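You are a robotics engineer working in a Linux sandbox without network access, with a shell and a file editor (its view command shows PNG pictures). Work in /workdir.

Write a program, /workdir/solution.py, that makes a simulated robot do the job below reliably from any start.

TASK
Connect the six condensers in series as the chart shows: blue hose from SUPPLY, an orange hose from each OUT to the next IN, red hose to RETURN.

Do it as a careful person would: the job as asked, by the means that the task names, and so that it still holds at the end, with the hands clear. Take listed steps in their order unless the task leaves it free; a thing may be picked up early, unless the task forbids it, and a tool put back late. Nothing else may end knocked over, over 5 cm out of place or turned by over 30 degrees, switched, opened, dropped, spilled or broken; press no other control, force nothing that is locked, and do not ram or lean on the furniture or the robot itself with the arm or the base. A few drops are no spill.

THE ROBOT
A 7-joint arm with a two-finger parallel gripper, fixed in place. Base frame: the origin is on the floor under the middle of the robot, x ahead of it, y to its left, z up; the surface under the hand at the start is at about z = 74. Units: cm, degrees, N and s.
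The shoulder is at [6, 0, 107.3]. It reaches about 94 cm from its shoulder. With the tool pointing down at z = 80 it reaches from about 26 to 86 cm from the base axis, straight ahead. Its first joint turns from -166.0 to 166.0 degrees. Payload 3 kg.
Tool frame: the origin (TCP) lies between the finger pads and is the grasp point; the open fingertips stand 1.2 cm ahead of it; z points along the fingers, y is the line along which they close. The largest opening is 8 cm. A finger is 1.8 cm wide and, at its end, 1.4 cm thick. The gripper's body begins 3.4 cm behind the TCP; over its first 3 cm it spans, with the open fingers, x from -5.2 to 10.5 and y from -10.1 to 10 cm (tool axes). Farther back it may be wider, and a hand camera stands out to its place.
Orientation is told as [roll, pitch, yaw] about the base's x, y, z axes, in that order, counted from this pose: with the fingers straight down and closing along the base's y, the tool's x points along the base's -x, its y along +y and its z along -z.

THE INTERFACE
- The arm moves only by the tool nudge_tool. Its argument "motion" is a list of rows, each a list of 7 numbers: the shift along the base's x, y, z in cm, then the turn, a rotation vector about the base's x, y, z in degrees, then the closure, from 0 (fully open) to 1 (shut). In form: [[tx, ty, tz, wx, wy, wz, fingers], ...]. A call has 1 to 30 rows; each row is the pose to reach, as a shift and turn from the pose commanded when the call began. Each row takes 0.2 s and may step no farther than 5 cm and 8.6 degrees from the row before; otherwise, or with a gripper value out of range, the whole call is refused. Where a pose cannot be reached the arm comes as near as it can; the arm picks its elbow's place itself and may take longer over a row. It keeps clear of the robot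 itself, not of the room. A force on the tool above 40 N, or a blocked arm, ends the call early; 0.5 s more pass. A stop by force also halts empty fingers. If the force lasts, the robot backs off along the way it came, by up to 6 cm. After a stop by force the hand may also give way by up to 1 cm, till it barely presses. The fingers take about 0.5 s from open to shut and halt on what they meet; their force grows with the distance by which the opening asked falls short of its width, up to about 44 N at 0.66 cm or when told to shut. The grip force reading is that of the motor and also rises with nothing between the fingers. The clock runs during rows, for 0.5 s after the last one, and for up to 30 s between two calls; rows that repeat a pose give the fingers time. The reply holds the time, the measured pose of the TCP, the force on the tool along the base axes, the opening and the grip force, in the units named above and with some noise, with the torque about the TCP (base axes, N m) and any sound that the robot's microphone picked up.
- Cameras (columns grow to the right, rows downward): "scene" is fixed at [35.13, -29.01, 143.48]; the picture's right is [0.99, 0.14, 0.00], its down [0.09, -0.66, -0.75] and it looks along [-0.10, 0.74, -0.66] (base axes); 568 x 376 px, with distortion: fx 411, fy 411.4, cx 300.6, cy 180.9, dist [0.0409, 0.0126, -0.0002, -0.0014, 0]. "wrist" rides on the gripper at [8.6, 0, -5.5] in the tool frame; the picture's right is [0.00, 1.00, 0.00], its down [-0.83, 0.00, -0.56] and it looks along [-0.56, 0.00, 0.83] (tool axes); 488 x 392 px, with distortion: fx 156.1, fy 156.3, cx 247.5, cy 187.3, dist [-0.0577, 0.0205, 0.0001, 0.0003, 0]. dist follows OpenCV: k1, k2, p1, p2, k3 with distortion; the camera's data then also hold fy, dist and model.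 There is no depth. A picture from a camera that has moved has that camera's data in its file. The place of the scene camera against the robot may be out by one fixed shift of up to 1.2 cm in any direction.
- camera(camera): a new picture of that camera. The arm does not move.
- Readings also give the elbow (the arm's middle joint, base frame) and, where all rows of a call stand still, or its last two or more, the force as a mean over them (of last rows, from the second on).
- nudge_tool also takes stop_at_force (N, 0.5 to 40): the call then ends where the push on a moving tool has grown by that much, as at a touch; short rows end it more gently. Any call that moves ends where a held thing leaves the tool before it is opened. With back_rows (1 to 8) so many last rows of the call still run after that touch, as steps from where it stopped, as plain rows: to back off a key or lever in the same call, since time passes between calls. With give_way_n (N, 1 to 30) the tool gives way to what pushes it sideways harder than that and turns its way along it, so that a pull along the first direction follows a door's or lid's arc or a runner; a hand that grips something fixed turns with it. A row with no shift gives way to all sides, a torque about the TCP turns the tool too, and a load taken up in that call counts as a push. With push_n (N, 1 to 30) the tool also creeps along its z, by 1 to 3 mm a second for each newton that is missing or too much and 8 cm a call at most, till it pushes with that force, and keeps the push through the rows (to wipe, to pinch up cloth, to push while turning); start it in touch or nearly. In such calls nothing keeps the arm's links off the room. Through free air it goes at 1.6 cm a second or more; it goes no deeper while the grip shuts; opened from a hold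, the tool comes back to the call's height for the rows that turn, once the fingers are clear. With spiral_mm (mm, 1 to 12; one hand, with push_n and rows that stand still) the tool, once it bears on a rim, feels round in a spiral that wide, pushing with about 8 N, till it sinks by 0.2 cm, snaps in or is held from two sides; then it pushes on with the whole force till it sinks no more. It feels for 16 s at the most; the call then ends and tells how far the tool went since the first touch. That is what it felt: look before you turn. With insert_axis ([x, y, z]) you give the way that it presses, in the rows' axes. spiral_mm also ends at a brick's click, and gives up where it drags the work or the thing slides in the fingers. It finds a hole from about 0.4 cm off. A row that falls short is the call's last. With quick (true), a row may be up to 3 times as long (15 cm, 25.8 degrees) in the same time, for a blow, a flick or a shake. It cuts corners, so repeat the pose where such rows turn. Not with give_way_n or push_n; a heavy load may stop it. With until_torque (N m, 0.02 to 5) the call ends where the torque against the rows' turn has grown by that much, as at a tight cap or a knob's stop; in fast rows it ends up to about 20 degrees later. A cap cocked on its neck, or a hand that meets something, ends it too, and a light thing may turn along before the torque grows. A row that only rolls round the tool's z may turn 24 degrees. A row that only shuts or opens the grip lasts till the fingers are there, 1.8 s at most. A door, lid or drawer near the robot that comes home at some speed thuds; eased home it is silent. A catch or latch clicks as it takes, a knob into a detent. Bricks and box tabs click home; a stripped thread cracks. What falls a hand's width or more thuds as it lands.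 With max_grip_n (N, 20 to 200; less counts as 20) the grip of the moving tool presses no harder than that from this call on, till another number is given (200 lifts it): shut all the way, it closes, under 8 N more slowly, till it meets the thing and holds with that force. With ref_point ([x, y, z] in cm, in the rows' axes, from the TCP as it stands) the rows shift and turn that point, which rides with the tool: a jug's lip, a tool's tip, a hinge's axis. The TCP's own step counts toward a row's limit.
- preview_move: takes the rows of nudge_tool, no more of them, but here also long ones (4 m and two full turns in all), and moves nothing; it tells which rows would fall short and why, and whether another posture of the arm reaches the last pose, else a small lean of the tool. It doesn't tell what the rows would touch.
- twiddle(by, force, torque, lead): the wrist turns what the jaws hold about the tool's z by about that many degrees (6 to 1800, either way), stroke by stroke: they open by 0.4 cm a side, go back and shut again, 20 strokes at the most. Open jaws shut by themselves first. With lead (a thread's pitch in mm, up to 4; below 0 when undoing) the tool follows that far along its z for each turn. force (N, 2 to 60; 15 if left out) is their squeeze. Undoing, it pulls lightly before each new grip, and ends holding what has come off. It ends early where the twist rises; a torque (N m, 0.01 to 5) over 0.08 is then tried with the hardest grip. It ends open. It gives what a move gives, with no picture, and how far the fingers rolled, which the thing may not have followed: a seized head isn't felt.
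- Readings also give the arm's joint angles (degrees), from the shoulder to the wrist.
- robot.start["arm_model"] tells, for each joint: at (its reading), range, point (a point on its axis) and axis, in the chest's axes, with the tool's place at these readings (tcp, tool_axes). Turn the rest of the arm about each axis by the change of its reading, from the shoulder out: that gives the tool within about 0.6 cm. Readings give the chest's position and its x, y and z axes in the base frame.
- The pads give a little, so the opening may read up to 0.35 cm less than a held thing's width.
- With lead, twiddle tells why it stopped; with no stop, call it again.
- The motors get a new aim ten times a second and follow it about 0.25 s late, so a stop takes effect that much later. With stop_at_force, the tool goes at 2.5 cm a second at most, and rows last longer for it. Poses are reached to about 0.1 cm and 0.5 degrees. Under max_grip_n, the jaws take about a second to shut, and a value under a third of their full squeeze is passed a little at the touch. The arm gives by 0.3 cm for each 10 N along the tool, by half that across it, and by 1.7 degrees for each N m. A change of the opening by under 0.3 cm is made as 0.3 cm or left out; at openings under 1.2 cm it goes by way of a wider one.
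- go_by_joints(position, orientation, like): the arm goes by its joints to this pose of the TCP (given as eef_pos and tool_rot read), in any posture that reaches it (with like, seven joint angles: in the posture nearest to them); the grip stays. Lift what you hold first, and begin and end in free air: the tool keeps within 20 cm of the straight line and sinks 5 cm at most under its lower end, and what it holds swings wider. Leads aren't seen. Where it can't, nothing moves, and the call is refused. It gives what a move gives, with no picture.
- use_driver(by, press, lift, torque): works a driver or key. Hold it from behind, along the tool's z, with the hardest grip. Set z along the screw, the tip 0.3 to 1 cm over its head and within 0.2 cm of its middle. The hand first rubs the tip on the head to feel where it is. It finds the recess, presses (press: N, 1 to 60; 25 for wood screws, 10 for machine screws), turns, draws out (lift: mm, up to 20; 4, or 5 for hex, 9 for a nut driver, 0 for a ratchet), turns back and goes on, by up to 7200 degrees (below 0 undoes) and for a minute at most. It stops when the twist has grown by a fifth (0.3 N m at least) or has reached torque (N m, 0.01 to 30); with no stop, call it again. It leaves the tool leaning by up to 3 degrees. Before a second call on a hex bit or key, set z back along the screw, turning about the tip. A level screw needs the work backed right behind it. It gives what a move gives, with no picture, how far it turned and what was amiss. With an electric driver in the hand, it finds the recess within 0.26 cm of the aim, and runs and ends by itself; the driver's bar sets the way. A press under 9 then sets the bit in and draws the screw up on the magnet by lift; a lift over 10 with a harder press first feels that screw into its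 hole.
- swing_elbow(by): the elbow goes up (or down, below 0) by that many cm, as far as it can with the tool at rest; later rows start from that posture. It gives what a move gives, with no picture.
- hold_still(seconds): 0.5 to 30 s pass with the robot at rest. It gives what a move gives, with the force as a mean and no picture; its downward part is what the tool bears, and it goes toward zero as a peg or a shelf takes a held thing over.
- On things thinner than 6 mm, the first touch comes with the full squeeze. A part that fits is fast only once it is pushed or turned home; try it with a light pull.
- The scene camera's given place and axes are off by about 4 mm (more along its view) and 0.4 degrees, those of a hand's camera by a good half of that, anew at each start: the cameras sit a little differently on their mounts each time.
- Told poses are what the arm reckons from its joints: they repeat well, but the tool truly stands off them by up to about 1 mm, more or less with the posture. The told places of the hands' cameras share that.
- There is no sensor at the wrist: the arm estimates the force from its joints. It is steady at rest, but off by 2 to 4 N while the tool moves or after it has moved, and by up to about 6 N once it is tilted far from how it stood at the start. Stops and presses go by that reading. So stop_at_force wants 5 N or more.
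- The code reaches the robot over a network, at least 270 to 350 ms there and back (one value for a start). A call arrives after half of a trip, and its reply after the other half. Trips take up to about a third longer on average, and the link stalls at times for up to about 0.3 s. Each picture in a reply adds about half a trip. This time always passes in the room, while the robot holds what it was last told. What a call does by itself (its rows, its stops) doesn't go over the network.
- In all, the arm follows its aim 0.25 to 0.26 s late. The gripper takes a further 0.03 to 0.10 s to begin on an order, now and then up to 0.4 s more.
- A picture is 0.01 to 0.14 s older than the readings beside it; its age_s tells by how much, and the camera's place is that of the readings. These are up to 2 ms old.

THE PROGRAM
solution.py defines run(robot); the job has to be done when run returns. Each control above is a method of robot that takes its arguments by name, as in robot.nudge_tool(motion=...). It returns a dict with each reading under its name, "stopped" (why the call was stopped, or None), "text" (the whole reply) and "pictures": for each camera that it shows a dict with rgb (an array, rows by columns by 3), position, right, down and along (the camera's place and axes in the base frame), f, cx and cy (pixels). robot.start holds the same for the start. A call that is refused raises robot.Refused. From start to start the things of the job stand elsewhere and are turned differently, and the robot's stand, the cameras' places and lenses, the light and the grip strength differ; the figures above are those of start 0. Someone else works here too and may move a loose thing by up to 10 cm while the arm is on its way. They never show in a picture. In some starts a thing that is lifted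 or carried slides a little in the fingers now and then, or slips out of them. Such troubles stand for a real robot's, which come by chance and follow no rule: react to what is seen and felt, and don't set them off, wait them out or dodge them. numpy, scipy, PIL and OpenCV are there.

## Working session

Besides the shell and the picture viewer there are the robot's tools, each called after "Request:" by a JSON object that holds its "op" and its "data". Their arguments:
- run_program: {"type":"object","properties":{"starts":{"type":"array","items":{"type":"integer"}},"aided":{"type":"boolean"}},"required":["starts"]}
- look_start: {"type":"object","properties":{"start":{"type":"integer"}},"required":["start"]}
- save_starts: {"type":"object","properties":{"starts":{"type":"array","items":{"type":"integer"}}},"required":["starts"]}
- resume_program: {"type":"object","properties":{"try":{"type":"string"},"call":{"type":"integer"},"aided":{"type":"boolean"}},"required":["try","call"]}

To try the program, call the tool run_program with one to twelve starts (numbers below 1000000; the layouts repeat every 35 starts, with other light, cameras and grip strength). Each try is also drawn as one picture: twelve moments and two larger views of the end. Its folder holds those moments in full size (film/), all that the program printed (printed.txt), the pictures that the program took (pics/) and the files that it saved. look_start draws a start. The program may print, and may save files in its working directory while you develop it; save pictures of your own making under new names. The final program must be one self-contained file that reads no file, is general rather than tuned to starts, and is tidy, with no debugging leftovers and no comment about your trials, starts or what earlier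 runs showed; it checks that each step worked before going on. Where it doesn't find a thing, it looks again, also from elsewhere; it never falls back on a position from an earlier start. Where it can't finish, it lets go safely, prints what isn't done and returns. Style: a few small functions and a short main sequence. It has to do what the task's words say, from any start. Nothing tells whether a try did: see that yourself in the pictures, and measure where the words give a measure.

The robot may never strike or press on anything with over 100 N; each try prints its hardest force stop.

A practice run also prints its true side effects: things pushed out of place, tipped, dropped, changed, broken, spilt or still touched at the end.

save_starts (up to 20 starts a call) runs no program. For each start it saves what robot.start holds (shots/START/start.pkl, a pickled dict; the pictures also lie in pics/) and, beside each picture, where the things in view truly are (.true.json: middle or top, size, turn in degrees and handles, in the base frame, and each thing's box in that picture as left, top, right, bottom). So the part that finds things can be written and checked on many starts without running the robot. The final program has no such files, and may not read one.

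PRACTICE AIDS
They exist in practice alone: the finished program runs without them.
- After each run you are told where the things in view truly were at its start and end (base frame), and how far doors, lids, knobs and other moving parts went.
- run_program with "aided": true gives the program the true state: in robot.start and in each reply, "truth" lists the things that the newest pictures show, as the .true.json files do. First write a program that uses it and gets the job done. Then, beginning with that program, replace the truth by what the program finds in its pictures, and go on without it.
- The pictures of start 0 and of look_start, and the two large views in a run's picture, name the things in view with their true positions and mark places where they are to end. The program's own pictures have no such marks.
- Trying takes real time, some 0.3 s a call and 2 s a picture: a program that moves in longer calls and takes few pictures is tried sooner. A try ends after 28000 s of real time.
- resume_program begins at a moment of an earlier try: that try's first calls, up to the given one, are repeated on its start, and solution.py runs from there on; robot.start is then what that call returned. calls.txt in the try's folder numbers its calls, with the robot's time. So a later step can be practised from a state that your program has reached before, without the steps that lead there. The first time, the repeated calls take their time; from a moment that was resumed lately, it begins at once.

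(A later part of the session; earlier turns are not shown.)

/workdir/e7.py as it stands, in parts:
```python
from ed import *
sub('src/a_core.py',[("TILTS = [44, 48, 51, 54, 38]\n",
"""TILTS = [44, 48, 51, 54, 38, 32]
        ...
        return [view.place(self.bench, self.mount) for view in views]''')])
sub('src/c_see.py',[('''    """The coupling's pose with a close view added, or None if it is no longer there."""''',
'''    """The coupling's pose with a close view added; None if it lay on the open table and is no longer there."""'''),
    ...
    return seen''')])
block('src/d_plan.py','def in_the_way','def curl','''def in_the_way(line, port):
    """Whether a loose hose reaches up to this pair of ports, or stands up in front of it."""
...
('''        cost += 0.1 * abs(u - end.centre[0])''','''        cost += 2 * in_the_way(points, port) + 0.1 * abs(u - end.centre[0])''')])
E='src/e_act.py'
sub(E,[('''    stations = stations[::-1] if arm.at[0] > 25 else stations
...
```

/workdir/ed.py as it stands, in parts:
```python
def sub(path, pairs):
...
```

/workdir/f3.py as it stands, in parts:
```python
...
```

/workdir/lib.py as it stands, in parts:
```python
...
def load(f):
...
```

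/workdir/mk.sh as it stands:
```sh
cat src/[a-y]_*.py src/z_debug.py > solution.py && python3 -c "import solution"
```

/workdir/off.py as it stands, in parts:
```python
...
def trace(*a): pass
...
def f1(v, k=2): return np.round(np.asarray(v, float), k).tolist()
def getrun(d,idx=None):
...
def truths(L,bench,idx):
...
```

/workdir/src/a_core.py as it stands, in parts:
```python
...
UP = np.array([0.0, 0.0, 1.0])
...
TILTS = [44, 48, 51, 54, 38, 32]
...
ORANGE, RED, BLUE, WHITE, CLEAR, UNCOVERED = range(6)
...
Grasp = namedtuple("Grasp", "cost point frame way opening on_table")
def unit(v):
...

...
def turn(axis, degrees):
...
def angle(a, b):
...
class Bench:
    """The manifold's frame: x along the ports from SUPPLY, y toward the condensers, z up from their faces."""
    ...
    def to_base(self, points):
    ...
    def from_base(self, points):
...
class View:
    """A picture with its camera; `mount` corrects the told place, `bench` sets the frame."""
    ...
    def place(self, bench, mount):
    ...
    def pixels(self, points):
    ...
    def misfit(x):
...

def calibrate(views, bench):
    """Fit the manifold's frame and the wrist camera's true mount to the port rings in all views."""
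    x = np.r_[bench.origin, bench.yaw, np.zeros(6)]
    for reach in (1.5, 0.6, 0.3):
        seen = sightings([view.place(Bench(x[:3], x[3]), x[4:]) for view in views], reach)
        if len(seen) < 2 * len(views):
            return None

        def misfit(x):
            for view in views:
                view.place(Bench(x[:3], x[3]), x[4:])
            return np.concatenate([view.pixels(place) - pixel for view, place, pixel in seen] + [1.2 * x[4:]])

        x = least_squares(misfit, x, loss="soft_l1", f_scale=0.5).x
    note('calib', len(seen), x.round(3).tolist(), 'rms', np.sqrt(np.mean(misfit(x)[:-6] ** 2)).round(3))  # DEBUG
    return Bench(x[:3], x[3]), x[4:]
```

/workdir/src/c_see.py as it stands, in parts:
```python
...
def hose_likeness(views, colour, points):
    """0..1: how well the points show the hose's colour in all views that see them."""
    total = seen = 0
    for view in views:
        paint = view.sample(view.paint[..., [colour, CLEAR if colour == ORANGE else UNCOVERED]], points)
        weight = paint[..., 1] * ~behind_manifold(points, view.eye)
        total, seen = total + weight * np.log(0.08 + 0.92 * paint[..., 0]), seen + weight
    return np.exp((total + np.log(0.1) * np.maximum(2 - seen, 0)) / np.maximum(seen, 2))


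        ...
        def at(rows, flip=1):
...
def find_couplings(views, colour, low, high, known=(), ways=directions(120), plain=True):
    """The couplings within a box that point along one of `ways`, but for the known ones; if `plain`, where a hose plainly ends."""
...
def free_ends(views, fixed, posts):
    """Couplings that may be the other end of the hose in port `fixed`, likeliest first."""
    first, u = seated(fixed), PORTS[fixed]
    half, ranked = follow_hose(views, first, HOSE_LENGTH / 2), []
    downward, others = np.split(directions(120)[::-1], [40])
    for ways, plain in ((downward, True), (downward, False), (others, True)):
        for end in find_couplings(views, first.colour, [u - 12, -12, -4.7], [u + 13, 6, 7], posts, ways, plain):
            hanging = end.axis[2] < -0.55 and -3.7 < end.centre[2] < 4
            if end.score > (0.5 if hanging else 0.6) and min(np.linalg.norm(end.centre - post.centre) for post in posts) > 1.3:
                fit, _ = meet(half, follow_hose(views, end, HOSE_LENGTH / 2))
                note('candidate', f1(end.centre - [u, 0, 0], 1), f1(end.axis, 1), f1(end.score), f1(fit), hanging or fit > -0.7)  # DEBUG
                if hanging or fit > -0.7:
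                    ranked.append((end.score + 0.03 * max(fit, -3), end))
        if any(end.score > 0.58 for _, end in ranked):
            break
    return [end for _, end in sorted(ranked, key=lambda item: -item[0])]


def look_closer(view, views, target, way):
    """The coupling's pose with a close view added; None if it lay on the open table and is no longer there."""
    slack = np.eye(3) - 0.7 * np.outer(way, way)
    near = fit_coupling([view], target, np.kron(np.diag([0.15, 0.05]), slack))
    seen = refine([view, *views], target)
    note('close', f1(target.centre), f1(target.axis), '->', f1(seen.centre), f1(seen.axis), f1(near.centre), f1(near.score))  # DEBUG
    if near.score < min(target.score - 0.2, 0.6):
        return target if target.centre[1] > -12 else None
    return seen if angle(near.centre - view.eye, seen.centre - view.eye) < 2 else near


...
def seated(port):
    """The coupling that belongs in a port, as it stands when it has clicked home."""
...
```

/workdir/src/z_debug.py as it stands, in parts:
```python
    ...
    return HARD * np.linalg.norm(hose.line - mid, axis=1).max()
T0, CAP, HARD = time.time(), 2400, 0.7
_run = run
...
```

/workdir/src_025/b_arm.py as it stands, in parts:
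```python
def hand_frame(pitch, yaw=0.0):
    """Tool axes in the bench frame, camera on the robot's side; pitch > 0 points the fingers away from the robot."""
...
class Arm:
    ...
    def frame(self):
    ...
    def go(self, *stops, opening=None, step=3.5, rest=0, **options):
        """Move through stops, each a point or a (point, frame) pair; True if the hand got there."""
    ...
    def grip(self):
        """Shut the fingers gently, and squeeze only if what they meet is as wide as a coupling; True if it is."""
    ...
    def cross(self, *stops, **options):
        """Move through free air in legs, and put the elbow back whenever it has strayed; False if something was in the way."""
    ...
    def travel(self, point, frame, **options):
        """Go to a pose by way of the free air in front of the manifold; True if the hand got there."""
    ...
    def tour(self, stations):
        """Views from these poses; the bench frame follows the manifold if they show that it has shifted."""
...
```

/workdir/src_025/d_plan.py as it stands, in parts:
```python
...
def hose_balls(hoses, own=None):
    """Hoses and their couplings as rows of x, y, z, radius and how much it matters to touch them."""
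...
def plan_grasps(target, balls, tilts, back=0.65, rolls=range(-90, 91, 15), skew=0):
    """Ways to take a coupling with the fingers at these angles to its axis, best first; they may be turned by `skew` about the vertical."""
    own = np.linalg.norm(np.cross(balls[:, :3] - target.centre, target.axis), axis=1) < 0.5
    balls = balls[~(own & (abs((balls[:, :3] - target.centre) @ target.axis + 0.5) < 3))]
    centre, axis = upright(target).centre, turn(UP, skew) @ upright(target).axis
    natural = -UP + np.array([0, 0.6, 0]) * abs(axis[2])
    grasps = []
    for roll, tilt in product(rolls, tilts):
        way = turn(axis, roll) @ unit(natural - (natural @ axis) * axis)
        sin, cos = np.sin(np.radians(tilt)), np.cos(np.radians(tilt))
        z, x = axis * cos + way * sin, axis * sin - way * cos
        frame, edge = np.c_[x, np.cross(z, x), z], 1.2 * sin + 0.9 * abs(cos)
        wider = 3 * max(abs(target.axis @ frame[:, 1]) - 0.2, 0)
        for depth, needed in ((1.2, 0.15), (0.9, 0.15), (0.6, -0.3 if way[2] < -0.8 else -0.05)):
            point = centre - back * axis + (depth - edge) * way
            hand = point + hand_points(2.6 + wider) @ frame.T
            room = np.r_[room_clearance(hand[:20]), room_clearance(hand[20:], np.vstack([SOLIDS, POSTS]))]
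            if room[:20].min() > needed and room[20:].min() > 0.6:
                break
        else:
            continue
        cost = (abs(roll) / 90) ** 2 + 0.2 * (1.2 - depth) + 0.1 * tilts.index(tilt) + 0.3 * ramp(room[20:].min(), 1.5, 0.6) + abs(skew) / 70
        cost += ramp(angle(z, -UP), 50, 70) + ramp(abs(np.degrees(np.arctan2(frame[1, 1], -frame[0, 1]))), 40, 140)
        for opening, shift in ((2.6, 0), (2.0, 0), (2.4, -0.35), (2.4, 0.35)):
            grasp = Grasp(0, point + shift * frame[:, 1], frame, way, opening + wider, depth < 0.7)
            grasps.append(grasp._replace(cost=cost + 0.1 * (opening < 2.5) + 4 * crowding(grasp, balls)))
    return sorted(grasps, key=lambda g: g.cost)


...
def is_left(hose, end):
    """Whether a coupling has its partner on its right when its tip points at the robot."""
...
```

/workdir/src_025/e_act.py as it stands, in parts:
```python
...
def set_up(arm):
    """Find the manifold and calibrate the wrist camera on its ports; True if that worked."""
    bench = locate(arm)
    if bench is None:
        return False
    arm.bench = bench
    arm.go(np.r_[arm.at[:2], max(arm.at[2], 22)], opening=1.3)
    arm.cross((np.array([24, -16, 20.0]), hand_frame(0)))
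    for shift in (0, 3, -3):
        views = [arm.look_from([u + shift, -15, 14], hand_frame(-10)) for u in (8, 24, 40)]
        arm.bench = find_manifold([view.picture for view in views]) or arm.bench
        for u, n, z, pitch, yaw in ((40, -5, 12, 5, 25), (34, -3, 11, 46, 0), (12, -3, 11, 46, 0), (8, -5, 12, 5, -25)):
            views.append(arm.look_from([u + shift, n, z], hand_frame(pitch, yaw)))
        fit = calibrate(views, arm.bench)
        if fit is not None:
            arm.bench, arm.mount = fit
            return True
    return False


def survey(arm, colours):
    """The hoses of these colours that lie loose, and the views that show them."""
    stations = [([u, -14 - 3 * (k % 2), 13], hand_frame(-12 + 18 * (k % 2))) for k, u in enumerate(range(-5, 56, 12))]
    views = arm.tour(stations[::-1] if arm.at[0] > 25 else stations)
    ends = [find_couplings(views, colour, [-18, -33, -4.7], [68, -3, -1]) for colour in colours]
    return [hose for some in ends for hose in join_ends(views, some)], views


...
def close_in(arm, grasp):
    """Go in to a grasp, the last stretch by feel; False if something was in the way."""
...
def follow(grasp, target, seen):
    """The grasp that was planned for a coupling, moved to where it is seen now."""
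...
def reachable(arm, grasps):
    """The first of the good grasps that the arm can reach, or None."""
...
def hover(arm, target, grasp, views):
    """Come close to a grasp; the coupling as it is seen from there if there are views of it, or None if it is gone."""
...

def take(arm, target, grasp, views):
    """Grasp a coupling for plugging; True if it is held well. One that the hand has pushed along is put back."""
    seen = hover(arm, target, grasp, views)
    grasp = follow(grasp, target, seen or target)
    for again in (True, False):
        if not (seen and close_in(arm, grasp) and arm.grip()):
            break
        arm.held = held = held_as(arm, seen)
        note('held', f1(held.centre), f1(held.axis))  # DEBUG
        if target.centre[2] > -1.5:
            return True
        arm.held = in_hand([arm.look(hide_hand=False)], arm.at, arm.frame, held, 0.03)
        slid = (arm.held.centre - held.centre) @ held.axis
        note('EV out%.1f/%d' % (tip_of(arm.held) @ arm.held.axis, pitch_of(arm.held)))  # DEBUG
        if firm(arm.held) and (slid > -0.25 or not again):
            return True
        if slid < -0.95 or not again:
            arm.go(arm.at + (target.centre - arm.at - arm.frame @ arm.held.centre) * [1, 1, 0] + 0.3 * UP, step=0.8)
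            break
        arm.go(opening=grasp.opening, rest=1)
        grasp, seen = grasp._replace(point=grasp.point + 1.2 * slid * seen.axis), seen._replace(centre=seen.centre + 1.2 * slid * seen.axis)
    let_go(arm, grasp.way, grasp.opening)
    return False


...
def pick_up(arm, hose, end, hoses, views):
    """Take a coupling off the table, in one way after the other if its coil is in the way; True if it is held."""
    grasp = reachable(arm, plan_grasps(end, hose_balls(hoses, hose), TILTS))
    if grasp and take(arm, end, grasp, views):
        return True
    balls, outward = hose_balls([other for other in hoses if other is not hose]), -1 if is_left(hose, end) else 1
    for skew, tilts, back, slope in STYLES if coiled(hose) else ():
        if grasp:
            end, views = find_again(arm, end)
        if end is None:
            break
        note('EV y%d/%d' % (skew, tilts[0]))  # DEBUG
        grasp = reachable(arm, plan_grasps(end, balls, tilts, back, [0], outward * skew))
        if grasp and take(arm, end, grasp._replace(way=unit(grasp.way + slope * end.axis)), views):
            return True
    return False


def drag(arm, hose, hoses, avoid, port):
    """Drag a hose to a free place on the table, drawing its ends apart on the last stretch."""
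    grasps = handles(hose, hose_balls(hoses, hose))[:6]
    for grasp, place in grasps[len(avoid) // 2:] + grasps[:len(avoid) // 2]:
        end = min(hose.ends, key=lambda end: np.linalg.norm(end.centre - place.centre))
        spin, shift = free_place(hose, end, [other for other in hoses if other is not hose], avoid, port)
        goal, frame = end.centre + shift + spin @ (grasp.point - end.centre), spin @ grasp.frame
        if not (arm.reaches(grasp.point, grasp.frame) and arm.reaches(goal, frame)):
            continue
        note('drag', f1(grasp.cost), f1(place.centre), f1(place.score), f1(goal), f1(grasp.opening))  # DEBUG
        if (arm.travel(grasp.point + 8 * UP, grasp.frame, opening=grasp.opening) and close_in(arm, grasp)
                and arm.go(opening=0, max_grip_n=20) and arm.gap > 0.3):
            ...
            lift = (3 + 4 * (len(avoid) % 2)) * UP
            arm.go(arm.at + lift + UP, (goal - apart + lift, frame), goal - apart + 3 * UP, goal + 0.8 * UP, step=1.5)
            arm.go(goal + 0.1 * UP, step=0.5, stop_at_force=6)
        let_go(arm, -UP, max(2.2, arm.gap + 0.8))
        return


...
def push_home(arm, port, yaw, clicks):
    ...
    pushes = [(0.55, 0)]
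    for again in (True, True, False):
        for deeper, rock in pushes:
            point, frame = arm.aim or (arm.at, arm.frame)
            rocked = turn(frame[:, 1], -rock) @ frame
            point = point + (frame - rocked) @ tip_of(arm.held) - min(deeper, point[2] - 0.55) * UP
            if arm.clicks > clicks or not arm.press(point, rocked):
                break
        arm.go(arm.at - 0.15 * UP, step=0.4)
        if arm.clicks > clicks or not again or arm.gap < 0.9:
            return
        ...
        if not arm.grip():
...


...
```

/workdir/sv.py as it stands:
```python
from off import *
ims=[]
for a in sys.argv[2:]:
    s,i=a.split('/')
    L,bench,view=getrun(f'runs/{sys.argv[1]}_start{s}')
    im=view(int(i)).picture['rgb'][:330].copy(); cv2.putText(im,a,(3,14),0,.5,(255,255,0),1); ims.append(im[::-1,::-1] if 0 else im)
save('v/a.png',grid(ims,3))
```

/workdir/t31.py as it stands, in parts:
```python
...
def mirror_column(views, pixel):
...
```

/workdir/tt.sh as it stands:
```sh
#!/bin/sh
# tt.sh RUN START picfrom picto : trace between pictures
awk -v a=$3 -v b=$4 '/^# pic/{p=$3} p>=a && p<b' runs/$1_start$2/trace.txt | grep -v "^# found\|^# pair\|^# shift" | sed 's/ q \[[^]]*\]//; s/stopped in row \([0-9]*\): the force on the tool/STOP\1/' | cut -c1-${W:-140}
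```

```bash
cd /workdir && python3 sv.py 025 11/17 11/21 11/22 11/23 11/25 11/26 20/15 20/21 20/27 20/28 20/31 20/34; W=150 ./tt.sh 025 20 18 21 | grep -v "^t.*g 1.3" | head -50
```

```text
# pic 18 wall 307
# choices [(12.05, False, [13.0, -18.0, -4.0]), (10.48, True, [13.0, -18.0, -4.0]), (10.76, True, [17.0, -17.0, -4.0])]
# free place [1.04, 15.81, -3.77, -4.84, 0.0]
# short would fall short: row 1 (row 1: the arm would meet the robot's body; short by 9.9 cm and 24.0 degrees; another posture of the arm reaches the 
# short would fall short: row 1 (row 1: the arm would meet the robot's body; short by 12.5 cm and 25.0 degrees; another posture of the arm reaches the
# drag 3.44 [1.44, -16.74, 0.51] 0.0 [-3.01, -21.5, 0.51] 2.6
t 157.6 [55.03, -17.02, 12.97] e 0.02 0.1 F [-2, 0, 0] g 2.61 0  
t 159.8 [37.1, -16.89, 12.67] e 0.10 0.2 F [0, 1, 1] g 2.61 0  
t 164.0 [23.73, -16.86, 12.45] e 4.41 11.2 F [-1, 0, 0] g 2.61 0  
# EV J-32>14
t 168.0 [19.33, -16.84, 12.36] e 0.04 0.2 F [0, -1, -1] g 2.61 0  
# EV J-63>21
t 169.5 [19.26, -16.87, 12.3] e 0.06 0.2 F [-2, 1, 2] g 2.61 0  
t 171.0 [14.22, -16.84, 12.25] e 12.77 32.1 F [1, 1, 0] g 2.61 0  
# EV J-1>28
t 171.0 [14.22, -16.84, 12.25] e 12.77 32.1 F [1, 1, 0] g 2.61 0  
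# EV J-32>28
t 171.0 [14.22, -16.84, 12.25] e 12.77 32.1 F [1, 1, 0] g 2.61 0  
# EV J-63>28
t 171.0 [14.22, -16.84, 12.25] e 12.77 32.1 F [1, 1, 0] g 2.61 0  
t 173.0 [14.16, -16.8, 12.24] e 13.25 31.8 F [0, 0, 1] g 2.61 0  
t 174.6 [14.17, -16.8, 12.23] e 0.01 0.0 F [0, 0, 1] g 3.4 0  
t 176.8 [14.13, -16.85, 20.22] e 0.06 0.0 F [-1, 1, 0] g 3.4 0  
t 178.4 [14.12, -16.85, 20.21] e 0.01 0.0 F [-1, 1, 0] g 1.25 0  
# EV J0>30
t 178.4 [14.12, -16.85, 20.21] e 0.01 0.0 F [-1, 1, 0] g 1.25 0  
# EV J-31>25
t 180.0 [14.13, -16.85, 20.21] e 0.01 0.0 F [-1, 0, 0] g 1.25 0  
# EV J-63>25
t 180.0 [14.13, -16.85, 20.21] e 0.01 0.0 F [-1, 0, 0] g 1.25 0  
t 182.7 [4.48, -15.39, 16.62] e 0.09 0.3 F [0, 0, 1] g 1.25 0  
# EV J-16>-16
t 185.2 [4.54, -15.39, 16.61] e 0.04 0.2 F [-2, 0, -1] g 1.25 0  
# EV J-39>-37
t 186.7 [4.63, -15.44, 16.55] e 0.09 0.1 F [-1, 0, 1] g 1.25 0  
# EV J-63>-58
t 188.4 [4.65, -15.44, 16.6] e 0.08 0.2 F [-1, 1, 0] g 1.25 0  
t 190.9 [-5.11, -14.0, 13.02] e 0.11 0.2 F [1, 0, 0] g 1.25 0  
t 191.9 [-4.99, -13.97, 13.02] e 0.04 0.1 F [0, -1, -1] g 1.25 0  
t 193.1 [-4.99, -14.05, 12.99] e 0.06 0.4 F [0, 0, 0] g 1.25 0  
# pic 19 wall 451
t 195.6 [6.98, -17.06, 13.0] e 0.06 0.2 F [-2, 0, 0] g 1.25 0  
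# pic 20 wall 454
t 197.8 [19.09, -13.96, 12.97] e 0.10 0.3 F [-2, 0, 0] g 1.25 0  
```

View /workdir/v/a.png

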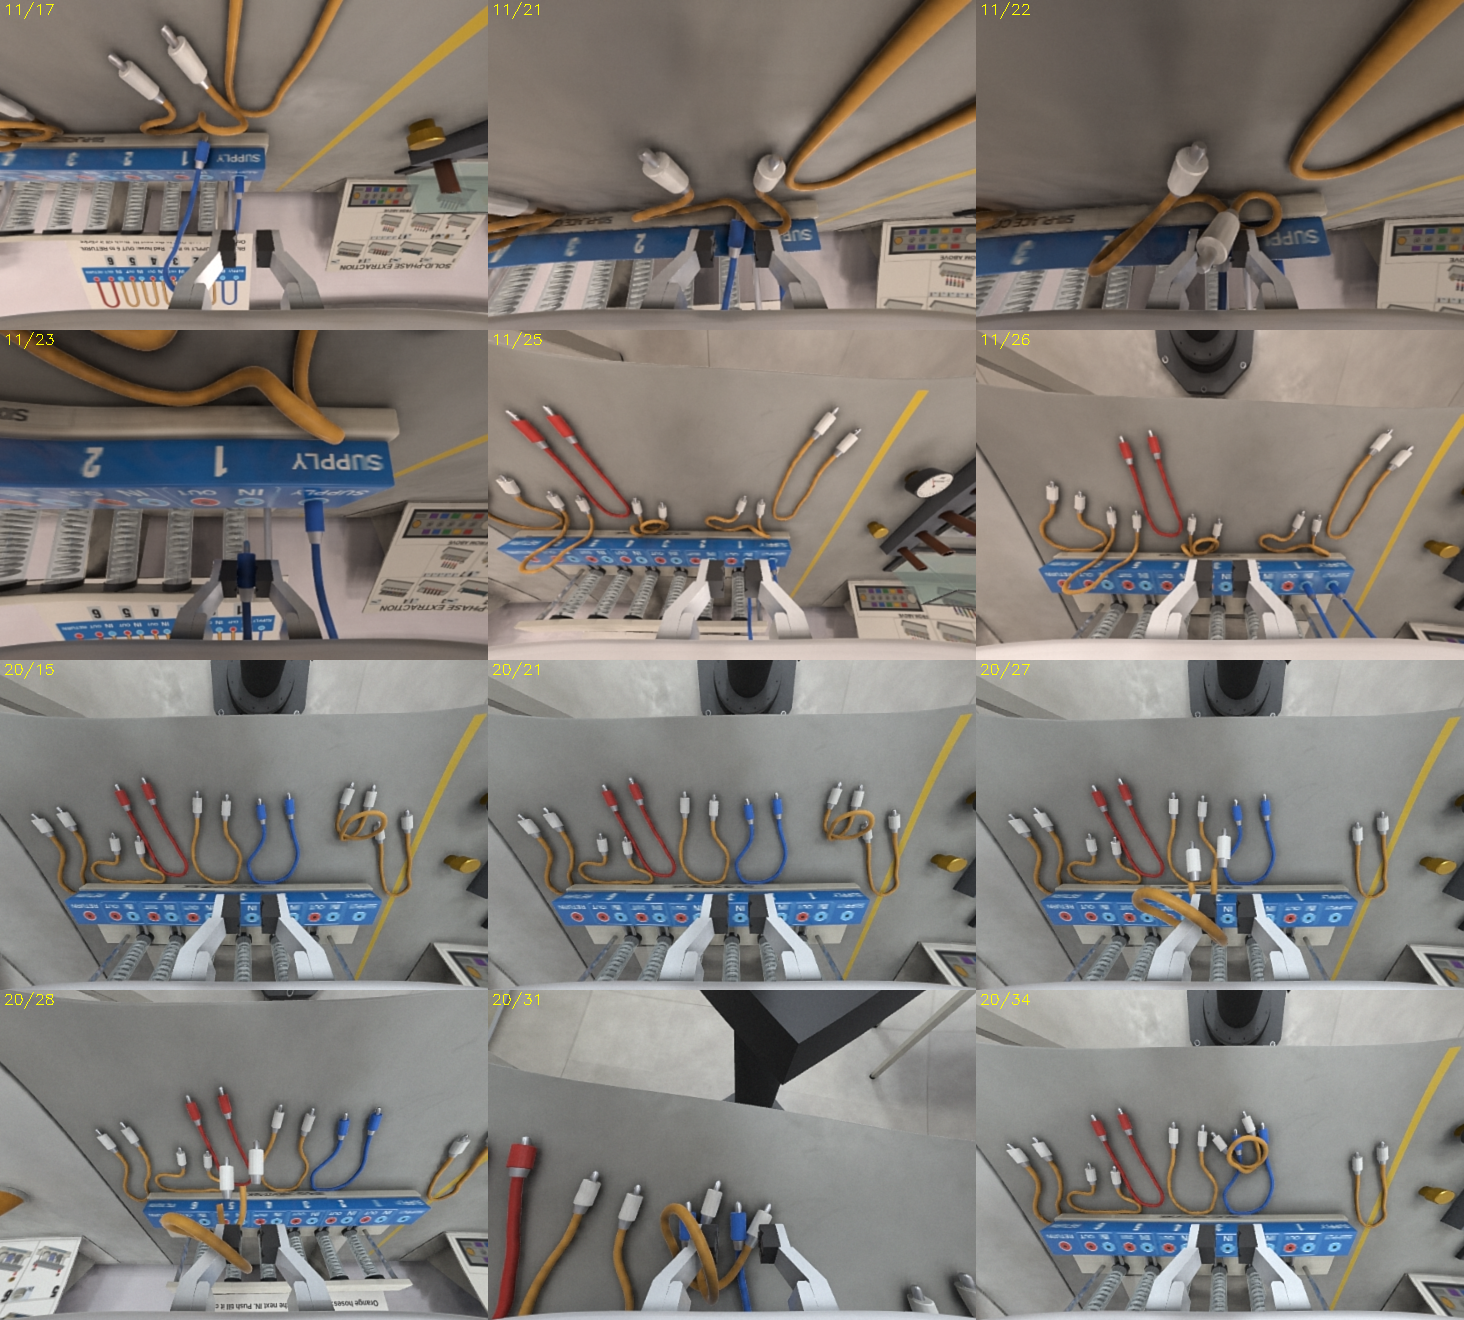

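```bash
cd /workdir && W=230 ./tt.sh 025 0 117 125 | grep -v "^t.*g 1.3" | head -20; grep -h "blocked" runs/02[35]_start*/trace.txt | sed 's/ q \[[^]]*\]//' | cut -c1-150 | head; cat > t33.py <<'E'
from off import *
for d in sorted(glob.glob('runs/025_start*')):
    L,bench,view=getrun(d); out=[]
    idx=[i for i in range(7,len(L)-5) if all(abs(L[i+k]['at'][2]-13)<.5 and L[i+k]['at'][1]<-13 for k in range(6)) and abs(abs(L[i]['at'][0]-25)-30)<1 and abs(abs(L[i+5]['at'][0]-25)-30)<1 and abs(L[i]['at'][0]-L[i+5]['at'][0])>50]
    for i in idx:
        P=np.array([view(i+k).paint[...,ORANGE] for k in range(6)])
        out.append((i,int(P[::2].min(0).sum()+P[1::2].min(0).sum())))
    print(d[5:],f1(bench.from_base([0,0,0])[:2],0),out,flush=True)
E
python3 t33.py
```

```text
# pic 117 wall 2305
# choices [(14.42, False, [56.0, -21.0, -4.0]), (13.16, True, [56.0, -21.0, -4.0]), (12.81, True, [52.0, -20.0, -4.0]), (15.58, False, [44.0, -23.0, -4.0]), (11.2, False, [29.0, -18.0, -4.0]), (10.43, True, [29.0, -18.0, -4.0])]
# grasp (0.76, [29.58, -17.07, -3.24], [-0.23, -0.7, -0.67], [-0.09, -0.19, -0.98], 2.6, True)
t 1106.7 [54.99, -17.0, 12.99] e 0.01 0.1 F [-2, 0, 1] g 2.58 0  
t 1109.1 [42.71, -16.39, 12.48] e 0.10 0.2 F [1, 0, 1] g 2.58 0  
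t 1110.9 [30.15, -15.79, 11.92] e 0.11 0.4 F [1, 2, 0] g 2.58 0  
t 1113.0 [30.21, -15.73, 3.64] e 0.05 0.4 F [1, 1, 0] g 2.58 0  
t 1115.7 [29.83, -16.47, -0.24] e 0.08 0.3 F [1, 0, 0] g 2.58 0  
# pic 118 wall 2357
# close [29.33, -17.85, -3.99] [-0.27, -0.94, 0.2] -> [29.67, -17.86, -3.31] [-0.12, -0.92, 0.37] [29.65, -17.8, -3.85] 0.81
t 1118.7 [30.2, -17.14, 0.0] e 1.35 0.7 F [1, 1, -2] g 2.58 0  stopped in row 3: the arm was blocked (hand on something outside); the commanded pose is now the measured one
t 1120.2 [30.2, -17.14, 0.0] e 0.00 0.0 F [1, 1, -1] g 2.58 0  
t 1122.2 [31.18, -14.25, 7.42] e 0.03 0.1 F [2, 1, -2] g 2.58 0  
t 1123.4 [31.19, -14.3, 12.03] e 0.05 0.1 F [2, 2, -1] g 1.28 0  
t 1125.3 [43.13, -15.6, 12.48] e 0.05 0.3 F [-1, -1, 1] g 1.28 0  
t 1127.1 [54.99, -16.97, 13.0] e 0.03 0.2 F [-1, -1, 0] g 1.28 0  
t 1128.2 [54.97, -16.95, 12.98] e 0.07 0.3 F [-2, -1, 0] g 1.28 0  
t 1129.4 [55.0, -17.11, 12.99] e 0.11 0.3 F [-1, -1, 0] g 1.28 0  
# pic 119 wall 2382
t 1131.8 [42.99, -13.94, 12.99] e 0.06 0.3 F [-2, -1, 0] g 1.28 0  
t 1118.7 [30.2, -17.14, 0.0] e 1.35 0.7 F [1, 1, -2] g 2.58 0  stopped in row 3: the arm was blocked (hand on something outside); the commanded pose i
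t 914.5 [37.47, -22.08, 5.94] e 6.07 0.4 F [-2, 0, 0] g 1.32 0  stopped in row 1: the arm was blocked (arm near the robot's body); the commanded pose 
025_start0 [33.0, -58.0] [(7, 0), (13, 0), (30, 0), (48, 0), (54, 0), (60, 26), (84, 8), (112, 0), (119, 0)]
025_start1 [26.0, -64.0] [(7, 0), (13, 0), (30, 0), (46, 0), (68, 0), (74, 0), (80, 0), (86, 0), (92, 0), (98, 0), (104, 0), (110, 0)]
025_start10 [37.0, -73.0] [(7, 17), (13, 14), (19, 16), (25, 20), (42, 31), (60, 0), (67, 0), (84, 0), (90, 0), (97, 0)]
025_start11 [27.0, -74.0] [(7, 3), (24, 36), (30, 8), (36, 7), (52, 0), (83, 0), (99, 0)]
025_start12 [5.0, -69.0] [(7, 16), (13, 23), (30, 18), (36, 0), (63, 2), (80, 0)]
025_start13 [31.0, -69.0] [(7, 40), (13, 27), (30, 23), (36, 77), (77, 0)]
025_start20 [14.0, -65.0] [(7, 18), (13, 11), (19, 9), (25, 644), (32, 0), (38, 0), (55, 0), (61, 0), (71, 0), (77, 0), (98, 0), (104, 0)]
025_start22 [46.0, -70.0] [(7, 0), (13, 0), (30, 0), (67, 0), (73, 0), (98, 0), (104, 0), (110, 0)]
025_start4 [24.0, -75.0] [(7, 0), (13, 0), (30, 7), (36, 30), (55, 0), (61, 0), (77, 0), (83, 0), (89, 0), (106, 10)]
025_start55 [14.0, -65.0] [(7, 14), (13, 12), (19, 14), (36, 15), (42, 2), (68, 0), (74, 0), (91, 0), (108, 0)]
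025_start57 [46.0, -70.0] [(7, 0), (13, 410), (31, 0), (48, 0), (54, 0), (60, 175), (66, 487), (98, 151)]
025_start9 [27.0, -74.0] [(7, 7), (13, 7), (27, 9), (33, 7), (49, 9), (55, 12), (61, 0), (67, 2), (104, 4), (110, 0), (124, 0)]
```

```bash
cd /workdir && cat > t34.py <<'E'
from off import *
import re
n=0
for d in sorted(glob.glob('runs/02[35]_start*')):
    L=pickle.load(open(d+'/log.pkl','rb')); last=None
    for l in open(d+'/trace.txt'):
        if l.startswith('# pic'): last=int(l.split()[2])
        if l.startswith('# close'):
            V=[np.array(eval(x)) for x in re.findall(r'\[.*?\]',l)]; sc=float(l.split()[-1]); n+=1
            e=L[last]; b=Bench(e['origin'],e['yaw'])
            T=[b.from_base(t['centre']) for t in e['truth'] or [] if t['name']=='hose coupling']
            if not T or sc<.5: continue
            t=min(T,key=lambda t:np.linalg.norm(t-V[0])); eye=b.from_base(e['position'])
            if np.linalg.norm(V[2]-V[4])>.4 or angle(V[1],V[3])>8:
                print(d[5:],last,f1(V[0][1:],1),'d %.2f ang %.1f turn %.0f'%(np.linalg.norm(V[2]-V[4]),angle(V[2]-eye,V[4]-eye),angle(V[1],V[3])),'err target %.2f seen %.2f near %.2f'%tuple(np.linalg.norm(V[k]-t) for k in (0,2,4)),sc)
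print(n)
E
python3 t34.py
```

```text
023_start1 117 [-25.6, -4.0] d 0.64 ang 0.7 turn 5 err target 0.68 seen 0.92 near 0.28 0.72
023_start20 70 [-21.0, -4.1] d 0.30 ang 0.2 turn 10 err target 0.45 seen 0.24 near 0.40 0.87
023_start20 79 [-18.0, -4.1] d 0.21 ang 0.1 turn 9 err target 0.39 seen 0.23 near 0.34 0.87
023_start20 94 [-18.4, -4.1] d 0.47 ang 0.4 turn 5 err target 0.49 seen 0.25 near 0.29 0.84
023_start22 61 [-23.6, -4.1] d 0.56 ang 2.3 turn 2 err target 0.63 seen 0.56 near 0.27 0.87
025_start0 118 [-17.8, -4.0] d 0.54 ang 0.2 turn 13 err target 0.35 seen 0.44 near 0.21 0.81
025_start20 67 [-16.2, -4.0] d 0.63 ang 0.5 turn 27 err target 0.38 seen 0.48 near 0.24 0.71
207
```

```bash
cd /workdir && cat > e26.py <<'E'
from ed import *
sub('src/a_core.py',[
('''def calibrate(views, bench):
    """Fit the manifold's frame and the wrist camera's true mount to the port rings in all views."""
    x = np.r_[bench.origin, bench.yaw, np.zeros(6)]
''','''def mirror_column(views, point):
    """The picture column, near that of a point between the fingers, about which the fingers are symmetric."""
    column, row = views[-1].pixels(point).astype(int)
    edges = np.min([abs(np.diff(view.log[row:row + 30, column - 50:column + 51, 1])) for view in views], 0)
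    return column - 49.5 + sum(np.convolve(line, line) for line in edges).argmax() / 2


def calibrate(views, bench, pads):
    """Fit the manifold's frame and the wrist camera's true mount to the port rings, and to the place between the pads."""
    x = np.r_[bench.origin, bench.yaw, np.zeros(6)]
    column = mirror_column([view.place(None, x[4:]) for view in views], pads)
'''),
('''            for view in views:
                view.place(Bench(x[:3], x[3]), x[4:])
            return np.concatenate([view.pixels(place) - pixel for view, place, pixel in seen] + [1.2 * x[4:]])
''','''            sideways = views[-1].place(None, x[4:]).pixels(pads)[0] - column
            for view in views:
                view.place(Bench(x[:3], x[3]), x[4:])
            return np.r_[np.ravel([view.pixels(place) - pixel for view, place, pixel in seen]), 1.2 * x[4:], 2 * sideways]
'''),
("np.sqrt(np.mean(misfit(x)[:-6] ** 2)).round(3))","np.sqrt(np.mean(misfit(x)[:-7] ** 2)).round(3), misfit(x)[-1].round(2))"),
])
sub('src/c_see.py',[
("return seen if angle(near.centre - view.eye, seen.centre - view.eye) < 2 else near","return seen if np.linalg.norm(near.centre - seen.centre) < 0.5 else near"),
('''    for ways, plain in ((downward, True), (downward, False), (others, True)):
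        for end in find_couplings(views, first.colour, [u - 12, -12, -4.7], [u + 13, 6, 7], posts, ways, plain):
            hanging = end.axis[2] < -0.55 and -3.7 < end.centre[2] < 4
            if end.score > (0.5 if hanging else 0.6) and min(np.linalg.norm(end.centre - post.centre) for post in posts) > 1.3:
''','''    searches = (views, downward, True), (views, downward, False), (views, others, True), (views[:2], downward, False), (views[2:4], downward, False)
    for some, ways, plain in searches:
        for end in find_couplings(some, first.colour, [u - 12, -12, -4.7], [u + 13, 6, 7], posts, ways, plain):
            hanging = end.axis[2] < -0.55 and -3.7 < end.centre[2] < 4
            if end.score > (0.5 if hanging and some is views else 0.6) and min(np.linalg.norm(end.centre - post.centre) for post in posts) > 1.3:
'''),
])
sub('src/d_plan.py',[
("grasp = Grasp(0, point + shift * frame[:, 1], frame, way, opening + wider, depth < 0.7)","grasp = Grasp(0, point + shift * frame[:, 1], frame, unit(np.minimum(way, [1, 1, 0])), opening + wider, depth < 0.7)"),
])
sub('src/e_act.py',[
("fit = calibrate(views, arm.bench)","fit = calibrate(views, arm.bench, arm.bench.to_base(arm.at + arm.frame @ [0.9, 0, 0.6]))"),
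('''def survey(arm, colours):''','''def shake_off(arm):
    """Get rid of a hose that hangs on a finger: swing the open hand about, low over the table."""
    low = np.array([24, -18, 0.5])
    arm.travel(low + 6 * UP, hand_frame(0))
    for opening, pitch, roll in ((5, 0, 0), (2, 30, 0), (5, -35, 0), (5, 0, 28), (2, 0, -28), (5, 0, 0)):
        arm.go((low, turn([0, 1, 0], roll) @ hand_frame(pitch)), opening=opening, rest=1)
    arm.go(low + 10 * UP)


def survey(arm, colours):'''),
('''    views = arm.tour(stations[::-1] if arm.at[0] > 25 else stations)
''','''    for again in (True, True, False):
        views = arm.tour(stations[::-1] if arm.at[0] > 25 else stations)
        orange = np.array([view.paint[..., ORANGE] for view in views])
        if not again or orange[::2].min(0).sum() + orange[1::2].min(0).sum() < 130:
            break
        note('EV shake')  # DEBUG
        shake_off(arm)
'''),
('''def take(arm, target, grasp, views):
    """Grasp a coupling for plugging; True if it is held well. One that the hand has pushed along is put back."""
    seen = hover(arm, target, grasp, views)
    grasp = follow(grasp, target, seen or target)
    for again in (True, False):
        if not (seen and close_in(arm, grasp) and arm.grip()):
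            break
''','''def make_room(arm, aside):
    """With a finger standing on a strand: pinch the coupling by its top, draw it aside and sink down around it; the shift made."""
    start = arm.at
    if arm.go(opening=0, max_grip_n=20) and 0.8 < arm.gap < 1.45:
        arm.go(start + 0.3 * UP, start + 0.3 * UP + aside, start + aside, step=0.6)
        arm.go(opening=1.9, rest=1)
        arm.go(arm.at - UP, step=0.1, stop_at_force=6)
        arm.go(arm.at + 0.1 * UP, rest=1)
    note('EV aside%.1f' % (start[2] - arm.at[2]))  # DEBUG
    return (arm.at - start) * [1, 1, 0]


def take(arm, target, grasp, views, outward=0):
    """Grasp a coupling for plugging; True if it is held well. One that the hand has pushed along is put back."""
    seen = hover(arm, target, grasp, views)
    grasp = follow(grasp, target, seen or target)
    for again in (True, False):
        if not (seen and close_in(arm, grasp)):
            break
        if outward and arm.at[2] > grasp.point[2] + 0.33:
            shift = make_room(arm, 3.5 * outward * unit(np.cross(UP, seen.axis)))
            grasp, seen = grasp._replace(point=grasp.point + shift), seen._replace(centre=seen.centre + shift)
        if not arm.grip():
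            break
'''),
('''    grasp = reachable(arm, plan_grasps(end, hose_balls(hoses, hose), TILTS))
    if grasp and take(arm, end, grasp, views):
        return True
    balls, outward = hose_balls([other for other in hoses if other is not hose]), -1 if is_left(hose, end) else 1
''','''    grasp, outward = reachable(arm, plan_grasps(end, hose_balls(hoses, hose), TILTS)), -1 if is_left(hose, end) else 1
    if grasp and take(arm, end, grasp, views, outward):
        return True
    balls = hose_balls([other for other in hoses if other is not hose])
'''),
("grasp._replace(way=unit(grasp.way + slope * end.axis)), views):","grasp._replace(way=unit(grasp.way + slope * end.axis)), views, outward):"),
('''            arm.go(arm.at + lift + UP, (goal - apart + lift, frame), goal - apart + 3 * UP, goal + 0.8 * UP, step=1.5)
            arm.go(goal + 0.1 * UP, step=0.5, stop_at_force=6)
''','''            arm.go(arm.at + lift + UP, (np.maximum(goal - apart + lift, [-99, -99, arm.at[2] + 1]), frame), step=1.5)
            arm.go(goal - apart + 3 * UP, goal + 0.8 * UP, goal + 0.1 * UP, step=0.5, stop_at_force=8)
'''),
])
sub('src/z_debug.py',[("time.time(), 2400, 0.7","time.time(), 6300, 0")])
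E
python3 e26.py && sh mk.sh && cat > t35.py <<'E'
from off import *
for s in (11,12,0,57,10):
    L,bench,view=getrun('runs/025_start%d'%s)
    vs=[View(view(k).picture) for k in range(7)]; b0=Bench(L[6]['origin'],L[6]['yaw'])
    b,m=calibrate(vs,b0,b0.to_base(L[6]['at']+L[6]['frame']@[.9,0,.6]))
    e=[t[1]-seated(k).centre for i in range(20,len(L)) for t in truths(L,b,[i]) for k in (0,1) if np.linalg.norm(t[1]-seated(k).centre)<.6]
    print(s,f1(m),f1(L[-1]['mount']),f1(np.median(e,0)))
L,bench,view=getrun('runs/025_start12')
def note(*a): a[0]=='candidate' and print(*a)
for lo in (45,50):
    t=time.time(); print([(f1(e.centre,1),f1(e.axis,1),f1(e.score)) for e in free_ends([view(k) for k in range(lo,lo+5)],3,[seated(k) for k in (0,1,3)])],time.time()-t)
    print([f1(t[1],1) for t in truths(L,bench,range(lo,lo+5)) if t[1][2]>-3])
E
python3 t35.py
```

```text
11 [0.23, 0.2, -0.09, -0.17, -0.15, 0.0] [-0.04, 0.23, -0.11, -0.12, -0.27, -0.01] [-0.05, 0.0, -0.13]
12 [-0.17, 0.27, 0.31, 0.14, 0.08, -0.16] [-0.05, 0.28, 0.31, 0.12, 0.15, -0.14] [0.12, 0.15, -0.22]
0 [0.17, 0.2, 0.12, -0.09, 0.04, 0.07] [0.1, 0.18, 0.12, -0.04, -0.03, 0.05] [-0.15, 0.05, -0.24]
57 [-0.04, -0.02, -0.02, 0.03, 0.15, -0.03] [0.06, -0.02, -0.02, 0.03, 0.22, -0.01] [0.06, 0.08, -0.14]
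10 [0.11, 0.18, -0.08, 0.26, -0.14, -0.22] [0.23, 0.21, -0.08, 0.25, -0.06, -0.21] [-0.05, -0.09, -0.23]
[([11.7, -4.9, 0.1], [-0.1, -0.3, -0.9], 0.78)] 23.17307424545288
[[0.2, 0.1, 0.9], [4.9, 0.1, 0.9]]
[([11.7, -4.9, 0.1], [-0.0, -0.3, -0.9], 0.79)] 18.054381608963013
[[0.2, 0.1, 0.9], [4.9, 0.1, 0.9]]
```

```bash
cd /workdir && sed -i '/^r,j=mk(.runs\/024_start22.,0,7)/,$d' f3.py && echo "attempt('shake',lambda:shake_off(j.arm)); attempt('room',lambda:make_room(j.arm,np.array([3.5,0,0])))" >> f3.py && python3 f3.py 2>&1 | grep -v "^# \(choices\|candidate\|seat\|poke\|in hand\|grasp\|close\|shift\|held\)" | cut -c1-160; sed -i 's/6300, 0/6000, 0/' src/z_debug.py; sh mk.sh; rm -rf src_026; cp -r src src_026
```

```text
===== start
# EV J-41>-41
# EV J-63>-63
# EV out2.7/45
# EV p0
-> None
26 s
===== finish
# EV out2.6/47
-> None
8 s
===== unplug
# EV unplug
# EV p0@@
-> None
1 s
===== check
# EV lost[2]
# EV anew1
# EV fetch7 [([20.0, -4.0, 1.0], 0.89)]
-> None
3 s
# EV J7>7
# EV J35>35
# EV J63>63
===== pick
# EV y0/62
# EV y33/56
# EV y0/48
# EV y-25/62
# EV y30/48
# EV y20/64
-> False
24 s
===== drag
# free place [0.28, 15.79, 1.26, 0.22, 0.0]
# drag 0.7 [42.24, -16.72, -4.1] 0.83 [43.49, -16.49, -3.5] 3.72
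-> None
1 s
===== shake
-> None
0 s
===== room
# EV aside0.0
-> [0. 0. 0.]
0 s
```

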